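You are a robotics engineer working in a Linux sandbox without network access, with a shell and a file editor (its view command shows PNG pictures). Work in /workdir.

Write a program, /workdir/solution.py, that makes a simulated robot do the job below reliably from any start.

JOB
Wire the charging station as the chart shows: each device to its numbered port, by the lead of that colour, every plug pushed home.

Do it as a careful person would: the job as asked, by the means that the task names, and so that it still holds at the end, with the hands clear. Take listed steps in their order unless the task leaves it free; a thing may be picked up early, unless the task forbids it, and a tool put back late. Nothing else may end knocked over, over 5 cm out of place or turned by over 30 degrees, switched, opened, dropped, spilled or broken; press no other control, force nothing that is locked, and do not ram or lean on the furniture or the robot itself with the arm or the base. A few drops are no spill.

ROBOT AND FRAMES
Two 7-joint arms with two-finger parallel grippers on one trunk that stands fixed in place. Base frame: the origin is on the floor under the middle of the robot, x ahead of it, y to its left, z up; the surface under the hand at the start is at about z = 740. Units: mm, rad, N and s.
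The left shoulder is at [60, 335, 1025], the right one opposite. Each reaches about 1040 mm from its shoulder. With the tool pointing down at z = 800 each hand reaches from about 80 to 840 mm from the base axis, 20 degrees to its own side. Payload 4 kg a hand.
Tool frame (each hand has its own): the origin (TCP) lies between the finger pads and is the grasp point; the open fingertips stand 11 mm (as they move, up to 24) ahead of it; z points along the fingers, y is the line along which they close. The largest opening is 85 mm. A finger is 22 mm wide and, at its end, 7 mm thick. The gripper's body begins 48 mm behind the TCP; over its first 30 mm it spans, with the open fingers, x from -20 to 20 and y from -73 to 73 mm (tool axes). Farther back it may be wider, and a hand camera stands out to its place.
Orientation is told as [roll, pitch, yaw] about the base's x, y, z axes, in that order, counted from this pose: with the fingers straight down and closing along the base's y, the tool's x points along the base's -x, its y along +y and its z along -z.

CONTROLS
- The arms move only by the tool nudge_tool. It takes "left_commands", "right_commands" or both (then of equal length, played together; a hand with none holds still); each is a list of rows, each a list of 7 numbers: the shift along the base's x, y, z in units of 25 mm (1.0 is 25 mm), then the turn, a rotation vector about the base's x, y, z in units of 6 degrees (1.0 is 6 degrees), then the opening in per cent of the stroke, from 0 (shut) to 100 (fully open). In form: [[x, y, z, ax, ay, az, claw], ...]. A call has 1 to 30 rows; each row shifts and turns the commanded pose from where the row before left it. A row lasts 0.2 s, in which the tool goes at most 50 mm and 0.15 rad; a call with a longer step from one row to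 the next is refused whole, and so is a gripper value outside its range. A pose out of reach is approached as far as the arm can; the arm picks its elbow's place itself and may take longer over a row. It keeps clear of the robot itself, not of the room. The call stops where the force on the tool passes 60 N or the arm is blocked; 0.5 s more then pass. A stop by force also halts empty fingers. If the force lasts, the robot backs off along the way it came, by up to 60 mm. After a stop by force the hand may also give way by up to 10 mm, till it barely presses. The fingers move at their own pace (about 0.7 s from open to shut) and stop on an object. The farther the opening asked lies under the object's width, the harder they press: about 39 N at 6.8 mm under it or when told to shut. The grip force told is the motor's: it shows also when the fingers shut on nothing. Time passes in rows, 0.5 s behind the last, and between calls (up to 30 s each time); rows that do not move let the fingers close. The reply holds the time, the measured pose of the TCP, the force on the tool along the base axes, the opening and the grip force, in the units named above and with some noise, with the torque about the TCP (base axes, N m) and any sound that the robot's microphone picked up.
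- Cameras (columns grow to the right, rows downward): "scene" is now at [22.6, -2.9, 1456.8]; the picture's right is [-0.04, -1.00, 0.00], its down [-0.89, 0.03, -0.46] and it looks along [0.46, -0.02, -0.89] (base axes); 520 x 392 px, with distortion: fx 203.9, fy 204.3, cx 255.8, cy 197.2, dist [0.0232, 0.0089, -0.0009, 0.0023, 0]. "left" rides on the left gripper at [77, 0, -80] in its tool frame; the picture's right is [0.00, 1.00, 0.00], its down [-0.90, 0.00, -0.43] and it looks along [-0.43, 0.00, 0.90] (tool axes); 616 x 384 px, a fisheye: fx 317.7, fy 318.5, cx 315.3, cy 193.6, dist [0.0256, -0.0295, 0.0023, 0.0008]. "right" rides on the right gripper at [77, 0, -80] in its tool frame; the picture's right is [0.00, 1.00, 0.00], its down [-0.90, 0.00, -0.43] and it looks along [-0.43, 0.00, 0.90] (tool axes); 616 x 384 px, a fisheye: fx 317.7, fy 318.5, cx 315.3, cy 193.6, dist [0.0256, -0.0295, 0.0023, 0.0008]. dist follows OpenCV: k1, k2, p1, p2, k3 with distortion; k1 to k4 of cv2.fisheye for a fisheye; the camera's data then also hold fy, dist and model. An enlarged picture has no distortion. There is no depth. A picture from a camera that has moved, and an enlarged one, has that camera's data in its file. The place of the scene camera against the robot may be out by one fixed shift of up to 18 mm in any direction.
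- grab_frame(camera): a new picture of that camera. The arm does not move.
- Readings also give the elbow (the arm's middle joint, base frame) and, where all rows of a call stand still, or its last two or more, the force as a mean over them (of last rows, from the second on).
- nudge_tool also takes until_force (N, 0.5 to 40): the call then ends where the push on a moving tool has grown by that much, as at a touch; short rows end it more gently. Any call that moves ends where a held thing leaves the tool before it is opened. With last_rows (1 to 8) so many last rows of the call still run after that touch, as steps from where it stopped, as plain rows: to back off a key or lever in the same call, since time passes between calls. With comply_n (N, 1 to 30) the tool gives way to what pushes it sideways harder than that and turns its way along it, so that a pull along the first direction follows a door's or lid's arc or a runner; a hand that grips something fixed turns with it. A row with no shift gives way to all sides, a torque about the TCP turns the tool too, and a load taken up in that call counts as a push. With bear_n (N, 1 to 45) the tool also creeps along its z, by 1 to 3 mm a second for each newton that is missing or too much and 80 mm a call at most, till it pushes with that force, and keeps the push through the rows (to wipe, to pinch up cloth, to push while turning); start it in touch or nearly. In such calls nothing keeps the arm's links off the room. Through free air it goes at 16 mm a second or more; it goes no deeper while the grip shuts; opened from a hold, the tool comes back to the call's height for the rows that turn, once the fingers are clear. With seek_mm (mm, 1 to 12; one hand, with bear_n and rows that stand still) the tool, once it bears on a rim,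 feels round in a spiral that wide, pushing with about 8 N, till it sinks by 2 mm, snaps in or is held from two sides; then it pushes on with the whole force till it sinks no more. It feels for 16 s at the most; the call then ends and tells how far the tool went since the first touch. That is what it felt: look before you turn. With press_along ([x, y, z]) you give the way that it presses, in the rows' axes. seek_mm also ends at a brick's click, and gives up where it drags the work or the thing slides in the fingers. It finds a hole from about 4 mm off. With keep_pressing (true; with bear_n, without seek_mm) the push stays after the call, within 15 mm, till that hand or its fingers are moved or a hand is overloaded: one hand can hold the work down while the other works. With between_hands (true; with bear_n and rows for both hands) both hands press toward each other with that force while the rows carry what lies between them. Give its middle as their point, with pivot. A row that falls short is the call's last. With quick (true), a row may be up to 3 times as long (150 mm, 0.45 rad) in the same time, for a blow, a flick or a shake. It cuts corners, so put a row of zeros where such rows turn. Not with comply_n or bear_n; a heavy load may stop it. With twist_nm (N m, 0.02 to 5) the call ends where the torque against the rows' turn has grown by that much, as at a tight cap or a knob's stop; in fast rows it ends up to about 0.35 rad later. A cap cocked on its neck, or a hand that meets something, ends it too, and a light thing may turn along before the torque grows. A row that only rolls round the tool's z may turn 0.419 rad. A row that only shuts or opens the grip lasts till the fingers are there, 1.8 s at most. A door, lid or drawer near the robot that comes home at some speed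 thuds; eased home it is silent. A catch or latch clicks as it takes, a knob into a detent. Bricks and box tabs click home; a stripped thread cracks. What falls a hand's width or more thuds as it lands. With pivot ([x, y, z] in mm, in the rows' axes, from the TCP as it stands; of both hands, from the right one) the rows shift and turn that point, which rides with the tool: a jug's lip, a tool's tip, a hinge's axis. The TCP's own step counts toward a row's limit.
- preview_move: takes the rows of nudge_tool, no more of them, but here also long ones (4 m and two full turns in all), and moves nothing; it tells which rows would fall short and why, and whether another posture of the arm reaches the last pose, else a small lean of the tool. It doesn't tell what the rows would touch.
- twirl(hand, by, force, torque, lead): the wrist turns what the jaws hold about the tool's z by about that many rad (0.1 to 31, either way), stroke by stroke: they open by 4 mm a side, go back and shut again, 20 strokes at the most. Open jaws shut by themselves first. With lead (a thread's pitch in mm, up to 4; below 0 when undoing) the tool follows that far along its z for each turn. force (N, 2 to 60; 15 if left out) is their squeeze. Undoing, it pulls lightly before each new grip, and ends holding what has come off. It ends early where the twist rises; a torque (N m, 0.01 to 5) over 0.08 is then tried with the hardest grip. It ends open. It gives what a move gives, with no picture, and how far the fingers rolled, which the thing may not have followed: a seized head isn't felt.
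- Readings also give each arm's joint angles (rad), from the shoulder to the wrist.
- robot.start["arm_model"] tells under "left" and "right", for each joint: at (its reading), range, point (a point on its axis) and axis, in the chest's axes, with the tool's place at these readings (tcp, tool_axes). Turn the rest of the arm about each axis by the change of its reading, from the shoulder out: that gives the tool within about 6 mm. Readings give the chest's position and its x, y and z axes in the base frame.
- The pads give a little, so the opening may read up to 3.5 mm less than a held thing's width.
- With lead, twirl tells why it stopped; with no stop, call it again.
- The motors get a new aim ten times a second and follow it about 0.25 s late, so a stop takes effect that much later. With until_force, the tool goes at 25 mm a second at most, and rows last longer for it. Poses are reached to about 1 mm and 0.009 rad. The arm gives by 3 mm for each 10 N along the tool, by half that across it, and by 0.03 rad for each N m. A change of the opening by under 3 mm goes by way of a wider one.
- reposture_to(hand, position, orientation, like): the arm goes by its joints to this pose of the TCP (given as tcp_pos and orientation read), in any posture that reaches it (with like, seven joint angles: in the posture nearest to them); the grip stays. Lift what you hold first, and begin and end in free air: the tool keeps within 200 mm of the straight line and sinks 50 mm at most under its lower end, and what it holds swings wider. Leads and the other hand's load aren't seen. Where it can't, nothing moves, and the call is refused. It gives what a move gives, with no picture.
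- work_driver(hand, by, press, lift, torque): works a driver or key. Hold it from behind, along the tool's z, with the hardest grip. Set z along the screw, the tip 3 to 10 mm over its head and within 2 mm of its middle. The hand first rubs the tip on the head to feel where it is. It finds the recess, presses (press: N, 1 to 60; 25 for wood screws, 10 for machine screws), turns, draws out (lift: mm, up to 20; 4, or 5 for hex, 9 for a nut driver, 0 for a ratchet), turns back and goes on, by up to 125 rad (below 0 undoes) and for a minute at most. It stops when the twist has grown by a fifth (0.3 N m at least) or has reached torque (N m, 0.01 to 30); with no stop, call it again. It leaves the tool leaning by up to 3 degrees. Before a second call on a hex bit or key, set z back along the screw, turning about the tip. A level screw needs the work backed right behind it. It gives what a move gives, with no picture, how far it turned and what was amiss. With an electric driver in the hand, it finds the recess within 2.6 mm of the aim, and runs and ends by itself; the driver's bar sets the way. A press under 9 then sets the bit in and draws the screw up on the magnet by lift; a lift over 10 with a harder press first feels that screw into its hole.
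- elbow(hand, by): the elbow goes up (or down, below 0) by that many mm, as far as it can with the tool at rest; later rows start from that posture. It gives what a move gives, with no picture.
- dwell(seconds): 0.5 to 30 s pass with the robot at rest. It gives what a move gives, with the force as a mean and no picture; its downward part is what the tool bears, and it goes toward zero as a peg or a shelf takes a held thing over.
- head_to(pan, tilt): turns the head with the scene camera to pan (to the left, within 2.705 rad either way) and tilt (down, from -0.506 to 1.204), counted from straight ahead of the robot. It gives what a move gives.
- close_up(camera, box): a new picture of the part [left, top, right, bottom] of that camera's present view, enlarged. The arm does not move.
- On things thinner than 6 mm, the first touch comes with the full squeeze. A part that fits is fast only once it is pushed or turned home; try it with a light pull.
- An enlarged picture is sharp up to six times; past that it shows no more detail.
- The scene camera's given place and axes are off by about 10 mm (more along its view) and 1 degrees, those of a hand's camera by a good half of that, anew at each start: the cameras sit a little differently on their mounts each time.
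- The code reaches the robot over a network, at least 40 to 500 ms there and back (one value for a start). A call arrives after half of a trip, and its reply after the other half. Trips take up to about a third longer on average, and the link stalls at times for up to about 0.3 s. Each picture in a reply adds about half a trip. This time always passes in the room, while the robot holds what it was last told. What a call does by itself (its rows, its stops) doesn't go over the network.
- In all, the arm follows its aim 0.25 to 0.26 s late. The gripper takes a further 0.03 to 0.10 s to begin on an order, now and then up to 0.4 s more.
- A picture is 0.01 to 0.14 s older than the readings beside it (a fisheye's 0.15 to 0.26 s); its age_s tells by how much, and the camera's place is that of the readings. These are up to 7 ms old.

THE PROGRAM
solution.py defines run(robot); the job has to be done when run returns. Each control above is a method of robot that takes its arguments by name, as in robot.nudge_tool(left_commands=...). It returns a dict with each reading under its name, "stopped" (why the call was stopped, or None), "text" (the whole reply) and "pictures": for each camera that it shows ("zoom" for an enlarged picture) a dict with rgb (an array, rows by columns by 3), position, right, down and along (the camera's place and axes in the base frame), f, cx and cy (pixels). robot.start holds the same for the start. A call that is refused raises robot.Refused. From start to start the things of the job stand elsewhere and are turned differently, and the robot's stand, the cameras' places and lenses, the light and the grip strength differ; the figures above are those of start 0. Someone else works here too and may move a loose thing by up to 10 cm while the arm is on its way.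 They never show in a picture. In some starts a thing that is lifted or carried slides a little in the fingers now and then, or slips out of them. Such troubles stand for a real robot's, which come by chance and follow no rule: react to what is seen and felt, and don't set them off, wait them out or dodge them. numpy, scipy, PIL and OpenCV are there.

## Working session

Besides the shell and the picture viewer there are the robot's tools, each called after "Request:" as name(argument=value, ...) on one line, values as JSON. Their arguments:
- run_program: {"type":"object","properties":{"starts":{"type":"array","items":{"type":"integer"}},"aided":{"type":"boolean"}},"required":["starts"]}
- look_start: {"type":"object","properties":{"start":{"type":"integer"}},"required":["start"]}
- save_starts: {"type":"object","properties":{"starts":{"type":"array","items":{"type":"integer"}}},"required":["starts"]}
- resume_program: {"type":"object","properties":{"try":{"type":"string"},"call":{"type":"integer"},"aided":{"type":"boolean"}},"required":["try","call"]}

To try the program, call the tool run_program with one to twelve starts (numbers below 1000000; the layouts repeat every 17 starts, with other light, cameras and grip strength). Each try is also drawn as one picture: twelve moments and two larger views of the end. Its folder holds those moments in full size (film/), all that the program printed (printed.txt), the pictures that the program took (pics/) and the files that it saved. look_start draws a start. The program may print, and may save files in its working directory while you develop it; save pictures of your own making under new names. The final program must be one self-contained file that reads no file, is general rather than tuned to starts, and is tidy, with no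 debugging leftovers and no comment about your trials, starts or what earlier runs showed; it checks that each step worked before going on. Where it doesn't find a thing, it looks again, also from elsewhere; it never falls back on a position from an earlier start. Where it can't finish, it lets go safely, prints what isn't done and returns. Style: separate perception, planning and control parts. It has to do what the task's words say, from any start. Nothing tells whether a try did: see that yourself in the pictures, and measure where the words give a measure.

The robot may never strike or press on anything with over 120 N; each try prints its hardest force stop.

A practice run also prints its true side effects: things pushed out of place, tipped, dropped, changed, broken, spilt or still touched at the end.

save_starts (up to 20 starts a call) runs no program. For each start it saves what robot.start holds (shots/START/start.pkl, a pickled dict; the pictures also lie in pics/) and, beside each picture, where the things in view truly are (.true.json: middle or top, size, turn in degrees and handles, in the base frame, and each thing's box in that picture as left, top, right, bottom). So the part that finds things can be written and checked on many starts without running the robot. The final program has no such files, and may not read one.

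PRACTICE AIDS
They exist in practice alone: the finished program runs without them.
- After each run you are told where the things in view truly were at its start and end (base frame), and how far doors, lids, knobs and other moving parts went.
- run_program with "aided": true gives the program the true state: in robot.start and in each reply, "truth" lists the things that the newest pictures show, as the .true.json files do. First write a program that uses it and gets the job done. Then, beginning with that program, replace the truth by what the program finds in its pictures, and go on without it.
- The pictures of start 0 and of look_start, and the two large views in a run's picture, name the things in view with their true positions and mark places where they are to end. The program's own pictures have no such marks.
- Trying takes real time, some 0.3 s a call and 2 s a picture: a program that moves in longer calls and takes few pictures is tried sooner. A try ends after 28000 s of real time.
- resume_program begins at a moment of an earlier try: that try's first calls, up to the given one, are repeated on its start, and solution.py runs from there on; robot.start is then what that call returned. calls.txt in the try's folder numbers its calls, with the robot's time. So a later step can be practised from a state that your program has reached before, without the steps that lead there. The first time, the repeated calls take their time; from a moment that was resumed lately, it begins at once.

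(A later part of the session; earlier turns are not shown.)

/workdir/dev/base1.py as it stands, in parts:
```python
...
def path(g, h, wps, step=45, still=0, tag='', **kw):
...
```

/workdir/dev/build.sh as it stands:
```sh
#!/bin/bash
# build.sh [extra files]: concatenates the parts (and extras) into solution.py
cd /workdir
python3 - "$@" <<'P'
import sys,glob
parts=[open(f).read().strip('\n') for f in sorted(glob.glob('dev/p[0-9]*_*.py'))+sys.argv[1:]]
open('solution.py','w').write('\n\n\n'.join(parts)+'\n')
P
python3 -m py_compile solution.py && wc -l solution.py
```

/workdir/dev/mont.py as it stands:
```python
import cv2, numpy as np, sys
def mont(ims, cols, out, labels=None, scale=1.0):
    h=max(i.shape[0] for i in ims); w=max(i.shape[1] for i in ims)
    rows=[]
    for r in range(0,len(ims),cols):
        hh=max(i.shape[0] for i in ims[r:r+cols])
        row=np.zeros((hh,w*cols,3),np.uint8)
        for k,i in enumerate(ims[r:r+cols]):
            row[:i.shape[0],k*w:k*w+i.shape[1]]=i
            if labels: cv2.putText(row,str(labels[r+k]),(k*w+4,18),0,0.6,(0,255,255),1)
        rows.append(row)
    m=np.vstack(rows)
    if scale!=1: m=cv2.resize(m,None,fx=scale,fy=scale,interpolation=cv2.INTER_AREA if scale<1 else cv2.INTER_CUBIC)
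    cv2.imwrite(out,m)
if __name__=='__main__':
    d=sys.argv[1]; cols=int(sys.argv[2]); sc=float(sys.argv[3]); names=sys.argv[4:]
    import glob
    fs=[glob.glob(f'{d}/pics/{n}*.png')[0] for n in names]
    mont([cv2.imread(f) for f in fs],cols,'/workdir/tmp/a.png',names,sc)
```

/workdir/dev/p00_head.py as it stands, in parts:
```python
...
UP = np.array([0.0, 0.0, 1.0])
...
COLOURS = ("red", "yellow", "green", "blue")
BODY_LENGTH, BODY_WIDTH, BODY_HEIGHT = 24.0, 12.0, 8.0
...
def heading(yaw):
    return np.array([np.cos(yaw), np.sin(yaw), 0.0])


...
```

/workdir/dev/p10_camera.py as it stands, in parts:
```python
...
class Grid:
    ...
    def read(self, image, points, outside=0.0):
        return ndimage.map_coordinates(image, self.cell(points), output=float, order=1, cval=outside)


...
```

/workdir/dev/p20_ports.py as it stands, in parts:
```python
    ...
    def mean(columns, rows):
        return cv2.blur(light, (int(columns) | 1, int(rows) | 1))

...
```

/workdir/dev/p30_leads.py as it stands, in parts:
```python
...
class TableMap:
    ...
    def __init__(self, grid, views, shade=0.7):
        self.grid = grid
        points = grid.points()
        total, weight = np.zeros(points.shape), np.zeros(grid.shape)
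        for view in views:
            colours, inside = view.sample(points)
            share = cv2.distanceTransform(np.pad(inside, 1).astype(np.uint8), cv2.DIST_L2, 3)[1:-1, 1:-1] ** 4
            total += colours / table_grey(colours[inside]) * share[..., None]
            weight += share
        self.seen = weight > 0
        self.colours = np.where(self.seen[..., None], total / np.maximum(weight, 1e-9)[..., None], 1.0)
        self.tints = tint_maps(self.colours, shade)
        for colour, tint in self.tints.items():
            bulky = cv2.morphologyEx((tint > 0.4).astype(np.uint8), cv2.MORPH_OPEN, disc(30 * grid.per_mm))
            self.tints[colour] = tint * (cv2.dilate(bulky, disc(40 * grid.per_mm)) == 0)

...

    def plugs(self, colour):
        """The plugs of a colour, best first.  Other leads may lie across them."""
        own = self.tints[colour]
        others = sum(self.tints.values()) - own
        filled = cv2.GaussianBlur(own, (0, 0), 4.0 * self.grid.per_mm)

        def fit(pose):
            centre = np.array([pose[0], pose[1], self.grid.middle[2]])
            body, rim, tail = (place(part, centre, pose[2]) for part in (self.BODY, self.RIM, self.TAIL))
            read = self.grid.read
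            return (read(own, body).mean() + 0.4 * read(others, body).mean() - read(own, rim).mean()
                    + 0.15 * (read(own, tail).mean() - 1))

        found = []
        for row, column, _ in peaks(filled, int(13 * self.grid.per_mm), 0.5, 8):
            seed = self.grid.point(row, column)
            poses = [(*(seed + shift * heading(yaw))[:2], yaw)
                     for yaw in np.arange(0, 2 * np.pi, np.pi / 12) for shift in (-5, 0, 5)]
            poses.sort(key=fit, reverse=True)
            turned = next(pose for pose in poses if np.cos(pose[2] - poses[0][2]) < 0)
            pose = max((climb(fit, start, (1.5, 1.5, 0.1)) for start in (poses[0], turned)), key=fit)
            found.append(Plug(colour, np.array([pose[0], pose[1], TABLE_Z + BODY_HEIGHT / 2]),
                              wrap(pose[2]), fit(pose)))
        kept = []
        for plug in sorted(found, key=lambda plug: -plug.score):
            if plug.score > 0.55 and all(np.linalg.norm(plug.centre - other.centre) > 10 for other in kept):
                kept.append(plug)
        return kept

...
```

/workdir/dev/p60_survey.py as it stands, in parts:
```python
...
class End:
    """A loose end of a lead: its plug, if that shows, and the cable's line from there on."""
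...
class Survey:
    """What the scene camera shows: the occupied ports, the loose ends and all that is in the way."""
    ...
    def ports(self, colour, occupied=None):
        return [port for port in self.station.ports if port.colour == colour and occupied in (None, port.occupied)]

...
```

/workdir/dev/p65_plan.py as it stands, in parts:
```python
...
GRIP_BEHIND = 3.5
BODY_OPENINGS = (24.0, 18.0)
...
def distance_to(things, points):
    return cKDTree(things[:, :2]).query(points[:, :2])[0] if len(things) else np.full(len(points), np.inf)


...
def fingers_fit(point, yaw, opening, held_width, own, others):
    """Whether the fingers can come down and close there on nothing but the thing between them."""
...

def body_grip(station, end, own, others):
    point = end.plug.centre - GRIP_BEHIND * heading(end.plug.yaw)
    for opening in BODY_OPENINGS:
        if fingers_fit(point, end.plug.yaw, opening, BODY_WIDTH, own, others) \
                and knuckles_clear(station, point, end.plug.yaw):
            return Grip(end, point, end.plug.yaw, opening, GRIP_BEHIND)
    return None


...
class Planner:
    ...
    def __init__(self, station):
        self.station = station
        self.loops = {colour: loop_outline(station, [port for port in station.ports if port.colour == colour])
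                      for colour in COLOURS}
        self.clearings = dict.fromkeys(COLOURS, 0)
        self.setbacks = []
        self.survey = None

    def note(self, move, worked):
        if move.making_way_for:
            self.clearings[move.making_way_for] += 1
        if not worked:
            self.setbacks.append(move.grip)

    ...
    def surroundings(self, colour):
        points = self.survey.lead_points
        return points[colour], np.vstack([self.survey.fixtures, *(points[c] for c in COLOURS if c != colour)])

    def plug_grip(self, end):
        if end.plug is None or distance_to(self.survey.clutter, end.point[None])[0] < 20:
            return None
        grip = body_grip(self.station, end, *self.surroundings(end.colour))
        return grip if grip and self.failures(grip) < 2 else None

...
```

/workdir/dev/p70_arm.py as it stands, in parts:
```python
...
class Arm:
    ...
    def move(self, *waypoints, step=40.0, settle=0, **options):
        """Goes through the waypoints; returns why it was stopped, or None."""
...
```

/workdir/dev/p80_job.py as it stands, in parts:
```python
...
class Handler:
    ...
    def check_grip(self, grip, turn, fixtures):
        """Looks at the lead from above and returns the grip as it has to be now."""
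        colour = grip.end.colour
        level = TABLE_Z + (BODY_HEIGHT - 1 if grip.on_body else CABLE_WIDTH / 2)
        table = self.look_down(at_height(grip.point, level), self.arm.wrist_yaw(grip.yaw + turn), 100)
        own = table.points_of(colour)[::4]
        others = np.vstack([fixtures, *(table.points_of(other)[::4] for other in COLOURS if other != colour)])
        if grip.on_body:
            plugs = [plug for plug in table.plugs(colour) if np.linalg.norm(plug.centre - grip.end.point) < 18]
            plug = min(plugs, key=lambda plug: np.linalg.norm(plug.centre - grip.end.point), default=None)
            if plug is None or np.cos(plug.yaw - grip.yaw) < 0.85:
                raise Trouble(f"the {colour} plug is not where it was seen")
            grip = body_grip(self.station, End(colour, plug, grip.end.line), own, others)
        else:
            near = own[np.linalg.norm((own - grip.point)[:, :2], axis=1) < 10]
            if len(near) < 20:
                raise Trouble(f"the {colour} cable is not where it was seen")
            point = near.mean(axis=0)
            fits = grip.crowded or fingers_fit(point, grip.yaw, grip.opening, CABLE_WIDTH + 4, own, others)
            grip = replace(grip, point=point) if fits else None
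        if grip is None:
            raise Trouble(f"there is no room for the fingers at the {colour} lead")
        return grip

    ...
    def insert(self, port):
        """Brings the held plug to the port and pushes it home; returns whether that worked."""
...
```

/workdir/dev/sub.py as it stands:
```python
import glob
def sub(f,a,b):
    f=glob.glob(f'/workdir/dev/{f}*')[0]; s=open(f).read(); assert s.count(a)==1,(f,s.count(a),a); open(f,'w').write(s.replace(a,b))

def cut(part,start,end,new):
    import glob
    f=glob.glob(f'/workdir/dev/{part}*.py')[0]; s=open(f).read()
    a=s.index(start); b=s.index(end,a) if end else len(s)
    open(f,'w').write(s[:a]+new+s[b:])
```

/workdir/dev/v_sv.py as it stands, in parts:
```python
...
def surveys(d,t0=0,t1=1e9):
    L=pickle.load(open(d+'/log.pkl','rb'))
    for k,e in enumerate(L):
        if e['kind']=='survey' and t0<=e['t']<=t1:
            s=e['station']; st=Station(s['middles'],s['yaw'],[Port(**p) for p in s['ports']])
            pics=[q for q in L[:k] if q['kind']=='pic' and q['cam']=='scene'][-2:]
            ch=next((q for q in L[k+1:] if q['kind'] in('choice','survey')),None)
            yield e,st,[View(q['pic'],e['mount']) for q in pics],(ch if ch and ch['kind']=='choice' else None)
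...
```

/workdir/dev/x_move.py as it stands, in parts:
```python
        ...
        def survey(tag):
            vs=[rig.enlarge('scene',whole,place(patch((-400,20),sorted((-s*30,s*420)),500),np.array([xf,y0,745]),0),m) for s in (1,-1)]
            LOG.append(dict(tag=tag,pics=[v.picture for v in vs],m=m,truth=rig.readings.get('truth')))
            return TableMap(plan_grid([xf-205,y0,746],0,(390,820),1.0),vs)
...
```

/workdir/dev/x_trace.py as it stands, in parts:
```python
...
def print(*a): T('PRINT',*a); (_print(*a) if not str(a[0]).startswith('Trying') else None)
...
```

View /workdir/tmp/a.png

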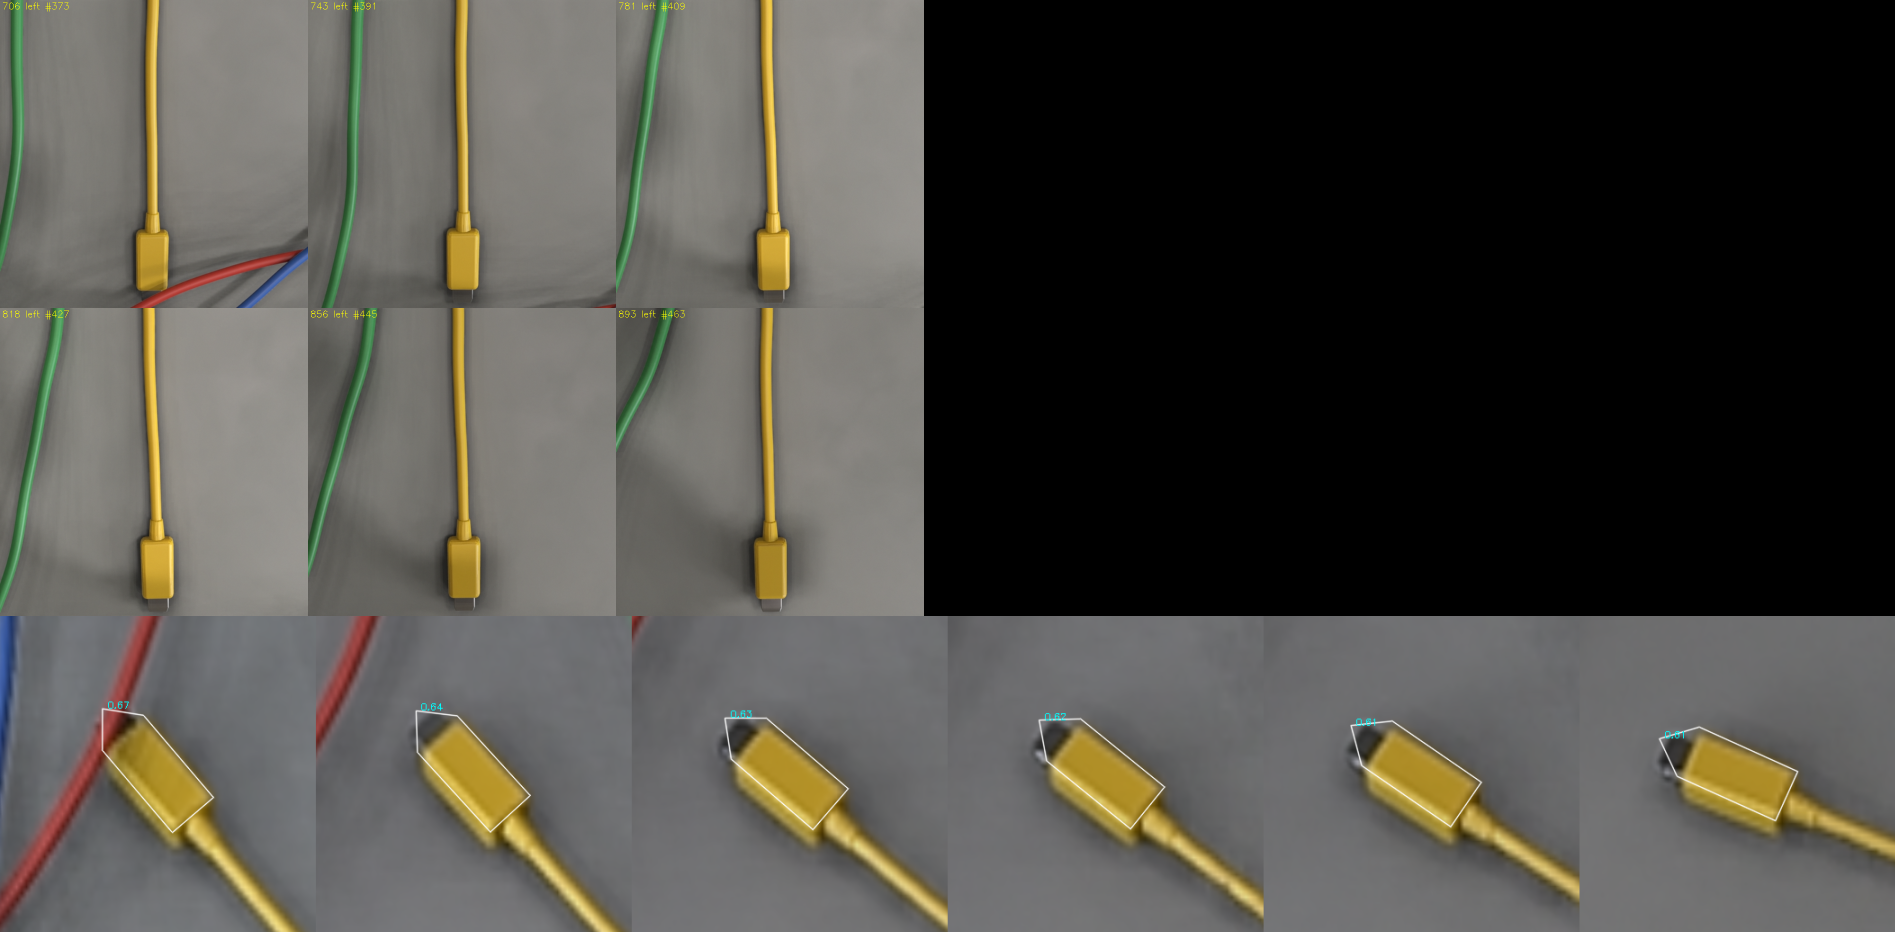

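```bash
cd /workdir; for d in runs/009_* runs/011_* runs/013_* runs/016_* runs/017_*; do f=$(ls -t $d/pics/* 2>/dev/null | tail -1); l=$(ls -t $d/pics/* 2>/dev/null| head -1); echo $d $(date -r $f +%H:%M:%S) $(date -r $l +%H:%M:%S) $(date -r $d/log.txt +%H:%M:%S) $(tail -1 $d/log.txt | awk '{print $1}') $(ls $d/pics | wc -l); done; cat dev/p10_camera.py | sed -n 1,98p
```

```text
runs/009_start11 00:00:00 00:00:00 72
runs/009_start14 00:00:00 00:00:00 68
runs/009_start16 00:00:00 00:00:00 72
runs/009_start2 00:00:00 00:00:00 72
runs/009_start22 00:00:00 00:00:00 72
runs/009_start3 00:00:00 00:00:00 72
runs/009_start4 00:00:00 00:00:00 72
runs/009_start6 00:00:00 00:00:00 72
runs/011_start14 00:00:00 00:00:00 20:10:25 len 14
runs/011_start2 00:00:00 00:00:00 20:11:18 len 20
runs/011_start22 00:00:00 00:00:00 20:10:24 len 14
runs/011_start4 00:00:00 00:00:00 20:12:37 ('parked',) 26
runs/013_start0 00:00:00 00:00:00 21:19:35 1052.3 236
runs/013_start14 00:00:00 00:00:00 21:20:04 1532.4 300
runs/013_start2 00:00:00 00:00:00 20:30:47 81.1 50
runs/016_start14 00:00:00 00:00:00 22:49:07 1695.3 296
runs/016_start2 00:00:00 00:00:00 23:06:08 2286.2 416
runs/016_start5 00:00:00 00:00:00 23:03:32 2086.4 434
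runs/016_start7 00:00:00 00:00:00 22:56:40 2020.6 424
runs/017_start2 00:00:00 00:00:00 23:57:57 1110.5 216
runs/017_start7 00:00:00 00:00:00 23:52:26 876.6 188
# ----------------------------------------------------------------------------
# Perception: cameras and flat maps
# ----------------------------------------------------------------------------

class View:
    """A picture and its camera.  `mount` corrects the camera's given pose: a
    rotation vector and a shift, both in the camera's own axes."""

    def __init__(self, picture, mount=np.zeros(6)):
        self.picture = picture
        self.rgb = picture.get("rgb")
        given = np.column_stack([picture["right"], picture["down"], picture["along"]])
        self.axes = given @ Rotation.from_rotvec(mount[:3]).as_matrix()
        self.origin = np.asarray(picture["position"], float) + given @ mount[3:]
        self.focal = np.array([picture["f"], picture.get("fy", picture["f"])])
        self.centre = np.array([picture["cx"], picture["cy"]])

    def remounted(self, mount):
        return View(self.picture, mount)

    def project(self, points):
        local = (np.asarray(points, float) - self.origin) @ self.axes
        flat = local[..., :2] / np.maximum(local[..., 2:], 1e-3)
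        radius = np.maximum(np.linalg.norm(flat, axis=-1, keepdims=True), 1e-9)
        k = self.picture.get("dist")
        if self.picture.get("model") == "fisheye":
            angle = np.arctan(radius)
            flat = flat / radius * angle * np.polyval([k[3], k[2], k[1], k[0], 1], angle ** 2)
        elif k is not None:
            flat = flat * (1 + k[0] * radius ** 2 + k[1] * radius ** 4)
        return flat * self.focal + self.centre

    def hit(self, pixels, point, normal):
        """Where the rays through pixels of an enlarged picture meet a plane."""
        flat = (np.asarray(pixels, float) - self.centre) / self.focal
        rays = np.concatenate([flat, np.ones_like(flat[..., :1])], axis=-1) @ self.axes.T
        depth = (np.asarray(point) - self.origin) @ normal / (rays @ normal)
        return self.origin + rays * np.asarray(depth)[..., None]

    def sample(self, points):
        """The colours at a 2-d array of points, and which of them are in the picture."""
        pixels = self.project(points).astype(np.float32)
        height, width = self.rgb.shape[:2]
        inside = np.all((pixels >= 0) & (pixels <= [width - 1, height - 1]), axis=-1)
        colours = cv2.remap(self.rgb.astype(np.float32), pixels[..., 0], pixels[..., 1],
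                            cv2.INTER_LINEAR, borderMode=cv2.BORDER_REPLICATE)
        return colours, inside


class Grid:
    """A rectangular raster in a plane: rows run along `down`, columns along `right`."""

    def __init__(self, middle, down, right, size, per_mm):
        self.middle, self.down, self.right = np.asarray(middle, float), down, right
        self.per_mm = per_mm
        self.shape = tuple(2 * int(round(s * per_mm / 2)) + 1 for s in size)
        self.half = (np.array(self.shape) - 1) / 2

    def point(self, row, column):
        row = (np.asarray(row)[..., None] - self.half[0]) / self.per_mm
        column = (np.asarray(column)[..., None] - self.half[1]) / self.per_mm
        return self.middle + row * self.down + column * self.right

    def points(self):
        return self.point(*np.indices(self.shape))

    def cell(self, points):
        offset = (np.asarray(points) - self.middle) * self.per_mm
        return offset @ self.down + self.half[0], offset @ self.right + self.half[1]

    def read(self, image, points, outside=0.0):
        return ndimage.map_coordinates(image, self.cell(points), output=float, order=1, cval=outside)


def plan_grid(middle, yaw, size, per_mm):
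    """A level grid seen from above, its top edge towards `yaw`."""
    return Grid(middle, -heading(yaw), -across(yaw), size, per_mm)


def log_brightness(rgb):
    return np.log(rgb.mean(axis=-1) + 8.0).astype(np.float32)


def peaks(score, apart, floor, most):
    """The best local maxima as (row, column, score), to a fraction of a cell."""
    rows, columns = np.nonzero((score == ndimage.maximum_filter(score, apart)) & (score > floor))
    found = []
    for row, column in sorted(zip(rows, columns), key=lambda cell: -score[cell]):
        if 0 < row < score.shape[0] - 1 and 0 < column < score.shape[1] - 1 and len(found) < most:
            found.append((row + vertex(*score[row - 1:row + 2, column]),
                          column + vertex(*score[row, column - 1:column + 2]), score[row, column]))
    return found


def vertex(before, at, after):
    return float(np.clip(0.5 * (before - after) / min(before - 2 * at + after, -1e-9), -0.5, 0.5))

date: runs/009_start11/log.txt: No such file or directory
tail: cannot open 'runs/009_start11/log.txt' for reading: No such file or directory
date: runs/009_start14/log.txt: No such file or directory
tail: cannot open 'runs/009_start14/log.txt' for reading: No such file or directory
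date: runs/009_start16/log.txt: No such file or directory
tail: cannot open 'runs/009_start16/log.txt' for reading: No such file or directory
date: runs/009_start2/log.txt: No such file or directory
tail: cannot open 'runs/009_start2/log.txt' for reading: No such file or directory
date: runs/009_start22/log.txt: No such file or directory
tail: cannot open 'runs/009_start22/log.txt' for reading: No such file or directory
date: runs/009_start3/log.txt: No such file or directory
tail: cannot open 'runs/009_start3/log.txt' for reading: No such file or directory
date: runs/009_start4/log.txt: No such file or directory
tail: cannot open 'runs/009_start4/log.txt' for reading: No such file or directory
date: runs/009_start6/log.txt: No such file or directory
tail: cannot open 'runs/009_start6/log.txt' for reading: No such file or directory
```

```bash
cd /workdir; cat > tmp/e1.py <<'E'
import sys; sys.path.insert(0,'/workdir/dev')
from sub import *
sub('p30','''        self.grid = grid
        points = grid.points()''','''        self.grid, self.eye = grid, views[0].origin
        points = grid.points()''')
sub('p30','''            read = self.grid.read
            return (read(own, body).mean() + 0.4 * read(others, body).mean() - read(own, rim).mean()
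                    + 0.15 * (read(own, tail).mean() - 1))
''','''            read, slant = self.grid.read, self.slant(centre)
            return (read(own, body).mean() + 0.4 * read(others, body).mean() + 0.15 * (read(own, tail).mean() - 1)
                    - np.minimum(read(own, rim + slant), read(own, rim - slant)).mean())
''')
sub('p30','''    def plugs(self, colour):''','''    def slant(self, point):
        """How far a plug's outline is drawn out to either side by being seen aslant."""
        sight = point - self.eye
        return 0.4 * BODY_HEIGHT * (sight / sight[2] - UP)

    def plugs(self, colour):''')
sub('p65','''def body_grip(station, end, own, others):
    point = end.plug.centre - GRIP_BEHIND * heading(end.plug.yaw)
    for opening in BODY_OPENINGS:
        if fingers_fit(point, end.plug.yaw, opening, BODY_WIDTH, own, others) \\
''','''def body_grip(station, end, own, others, seeming_width):
    point = end.plug.centre - GRIP_BEHIND * heading(end.plug.yaw)
    for opening in BODY_OPENINGS:
        if fingers_fit(point, end.plug.yaw, opening, seeming_width, own, others) \\
''')
sub('p65','''        if end.plug is None or distance_to(self.survey.clutter, end.point[None])[0] < 20:
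            return None
        grip = body_grip(self.station, end, *self.surroundings(end.colour))
''','''        """The grip on an end's plug.  Where pinches have not helped, the hand camera is left to judge the room."""
        if end.plug is None or distance_to(self.survey.clutter, end.point[None])[0] < 20:
            return None
        own, others = self.surroundings(end.colour)
        if self.pinches[end.colour] >= 2:
            own, others = own[:0], self.survey.fixtures
        grip = body_grip(self.station, end, own, others, BODY_WIDTH + BODY_HEIGHT)
''')
sub('p65','''        self.setbacks = []
''','''        self.pinches = dict.fromkeys(COLOURS, 0)
        self.setbacks = []
''')
sub('p65','''    def note(self, move, worked):
''','''    def note(self, move, worked):
        colour = move.grip.end.colour
        self.pinches[colour] = 0 if move.grip.on_body else self.pinches[colour] + 1
''')
sub('p80','''End(colour, plug, grip.end.line), own, others)''','''End(colour, plug, grip.end.line), own, others, BODY_WIDTH + 1)''')
E
python3 tmp/e1.py; dev/build.sh dev/x_trace.py; cat dev/lib.py | head -40; cat dev/t_plug.py | head -40
```

```text
1737 solution.py
import glob,pickle,json,sys,os
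sys.path.insert(0,'/workdir/dev')
from mont import mont
for _f in sorted(glob.glob('/workdir/dev/p[0-9]*_*.py')):
    exec(compile(open(_f).read(),_f,'exec'))
np.set_printoptions(precision=2, suppress=True, linewidth=170)
def load(d):
    L=pickle.load(open(d+'/log.pkl','rb'))
    s=int(d.split('start')[-1])%17
    T={t['name']:t for t in json.load(open(f'/workdir/shots/{s}/pics/000_scene.true.json'))['things']}
    return L, T['power bank']['centre'][0]-50, T['power bank']['centre'][1]-135
def bgr(a,gain=1): return np.clip(a[...,::-1]*gain,0,255).astype(np.uint8)
RUNS=sorted(glob.glob('/workdir/runs/009_*'))
def draw(tm, plugs=(), pts=()):
    im=bgr(tm.colours*110).copy(); g=tm.grid
    for p in plugs:
        q=place(np.array([[-12,-6],[12,-6],[19,0],[12,6],[-12,6.]]),p.centre,p.yaw); r,c=g.cell(q)
        cv2.polylines(im,[np.int32(np.c_[c,r]*16)],True,(255,255,255),1,cv2.LINE_AA,4)
        cv2.putText(im,f'{p.score:.2f}',(int(c[2])+6,int(r[2])),0,0.35,(255,255,0),1)
    for P,col in pts:
        r,c=g.cell(np.atleast_2d(P))
        for a,b in zip(r,c): cv2.circle(im,(int(round(b)),int(round(a))),1 if len(r)>3 else 4,col,-1)
    return im
exec(open('/workdir/dev/lib.py').read())
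import time
ims=[]; SM={}
for d in RUNS:
    L,xf,y0=load(d); t=time.time()
    mid=np.array([xf,y0,768.]); S=[]; st=[]
    for i in (2,3,4):
        v=View(L[i]['pic']); px=find_charger_ports(v,mid,0,60); st.append(px is not None)
        if px is not None: S.append((v,px,port_row(mid,0,36)))
    m=fit_mount(S) if S else np.zeros(6); SM[d]=m
    tm=TableMap(plan_grid([xf-200,y0,746],0,(380,800),1.0),[View(L[3]['pic'],m),View(L[4]['pic'],m)])
    P=[p for c in COLOURS for p in tm.plugs(c)]
    T=[t_ for e in L[:5] for t_ in e['read']['truth'] if 'plug' in t_['name']]
    E=[]
    for p in P:
        q=min([t_ for t_ in T if t_['name']==p.colour+' plug'],key=lambda t_:np.linalg.norm(t_['centre']-p.centre))
        E.append([*(p.centre-q['centre'])[:2],np.degrees(wrap(p.yaw-np.radians(q['yaw']+90))),p.score])
    E=np.array(E); print(d[-7:],st,len(P),E.mean(0),E.std(0),E[:,3].min().round(2),round(time.time()-t,1))
    ims.append(draw(tm,P))
pickle.dump(SM,open('tmp/smounts.pkl','wb'))
mont(ims[1:2]+ims[4:7],2,'tmp/a.png')
```

```bash
cd /workdir; cat > tmp/t4.py <<'E'
import sys; sys.path.insert(0,'/workdir/dev')
from lib import *
from v_sv import surveys
for d in ('017_start2','017_start7','016_start5'):
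    for k,(e,st,views,ch) in enumerate(surveys('/workdir/runs/'+d)):
        if k%3: continue
        sv=Survey(st,views)
        print(d,int(e['t']),' '.join(f"{c[0]}{len(sv.ports(c,False))}:"+','.join(f'{p.score:.2f}' for p in sv.table.plugs(c)) for c in COLOURS if sv.ports(c,False)))
E
time python3 tmp/t4.py
```

```text
017_start2 71 r2:0.93,0.93 y2:0.89,0.89 g2:0.92,0.92 b2:0.92,0.91
017_start2 187 r2:0.93,0.93 y2:0.89,0.89 g1:0.91 b2:0.93,0.93
017_start2 301 r2:0.93,0.93 y2:0.91,0.91 b2:0.93,0.93
017_start2 434 y2:0.91,0.91 b2:0.94,0.91
017_start2 571 y2:0.91,0.91
017_start2 699 y1:0.89
017_start2 812 y1:0.86
017_start2 925 y1:0.88
017_start2 1037 y1:0.87
017_start7 60 r2:0.90,0.89 y2:0.90,0.89 g2:0.90,0.89 b2:0.92,0.91
017_start7 164 r1:0.89 y2:0.90,0.90 g2:0.90,0.89 b2:0.92,0.92
017_start7 267 y2:0.90,0.90 g2:0.90,0.89 b2:0.92,0.92
017_start7 386 y2:0.90,0.90 b2:0.92,0.92
017_start7 508 y2:0.90,0.89 b1:0.91
017_start7 627 y2:0.88,0.88
017_start7 876 
016_start5 78 r2:0.94,0.93 y2:0.92,0.92 g2:0.94,0.93 b2:0.94,0.93
016_start5 207 r2:0.93,0.93 y2:0.92,0.92 g1:0.92 b2:0.93,0.92
016_start5 330 r2:0.94,0.93 y2:0.93,0.92 b2:0.93,0.91
016_start5 517 y2:0.93,0.91 b2:0.94,0.92
016_start5 692 b2:0.93,0.91
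016_start5 795 b1:0.91
016_start5 858 g1:0.80 b1:0.93
016_start5 919 g1:0.90 b1:0.93,0.56
016_start5 981 g1:0.79,0.62 b1:0.92
016_start5 1045 g1:0.87 b1:0.93
016_start5 1122 y1:0.89 g1:0.86 b1:0.93
016_start5 1161 y1:0.89 g1:0.85 b1:0.93
016_start5 1283 y1:0.88 g1:0.81 b1:0.94,0.56
016_start5 1407 g1:0.78 b1:0.65,0.59
016_start5 1481 g1:0.80 b1:0.61
016_start5 1547 g1:0.79 b1:0.63,0.62
016_start5 1645 g1:0.81,0.60,0.56 b1:0.88,0.57
016_start5 1703 g1:0.83,0.58,0.56 b1:0.67,0.55
016_start5 1824 g1:0.82,0.69 b1:0.59
016_start5 1951 g1:0.90 b1:0.88,0.70
real	0m42.445s
user	0m40.340s
sys	0m2.427s
```

```bash
cd /workdir; sed -i 's/if plug.score > 0.55 and/if plug.score > 0.6 and/' dev/p30_leads.py; dev/build.sh dev/x_trace.py
```

```text
1737 solution.py
```

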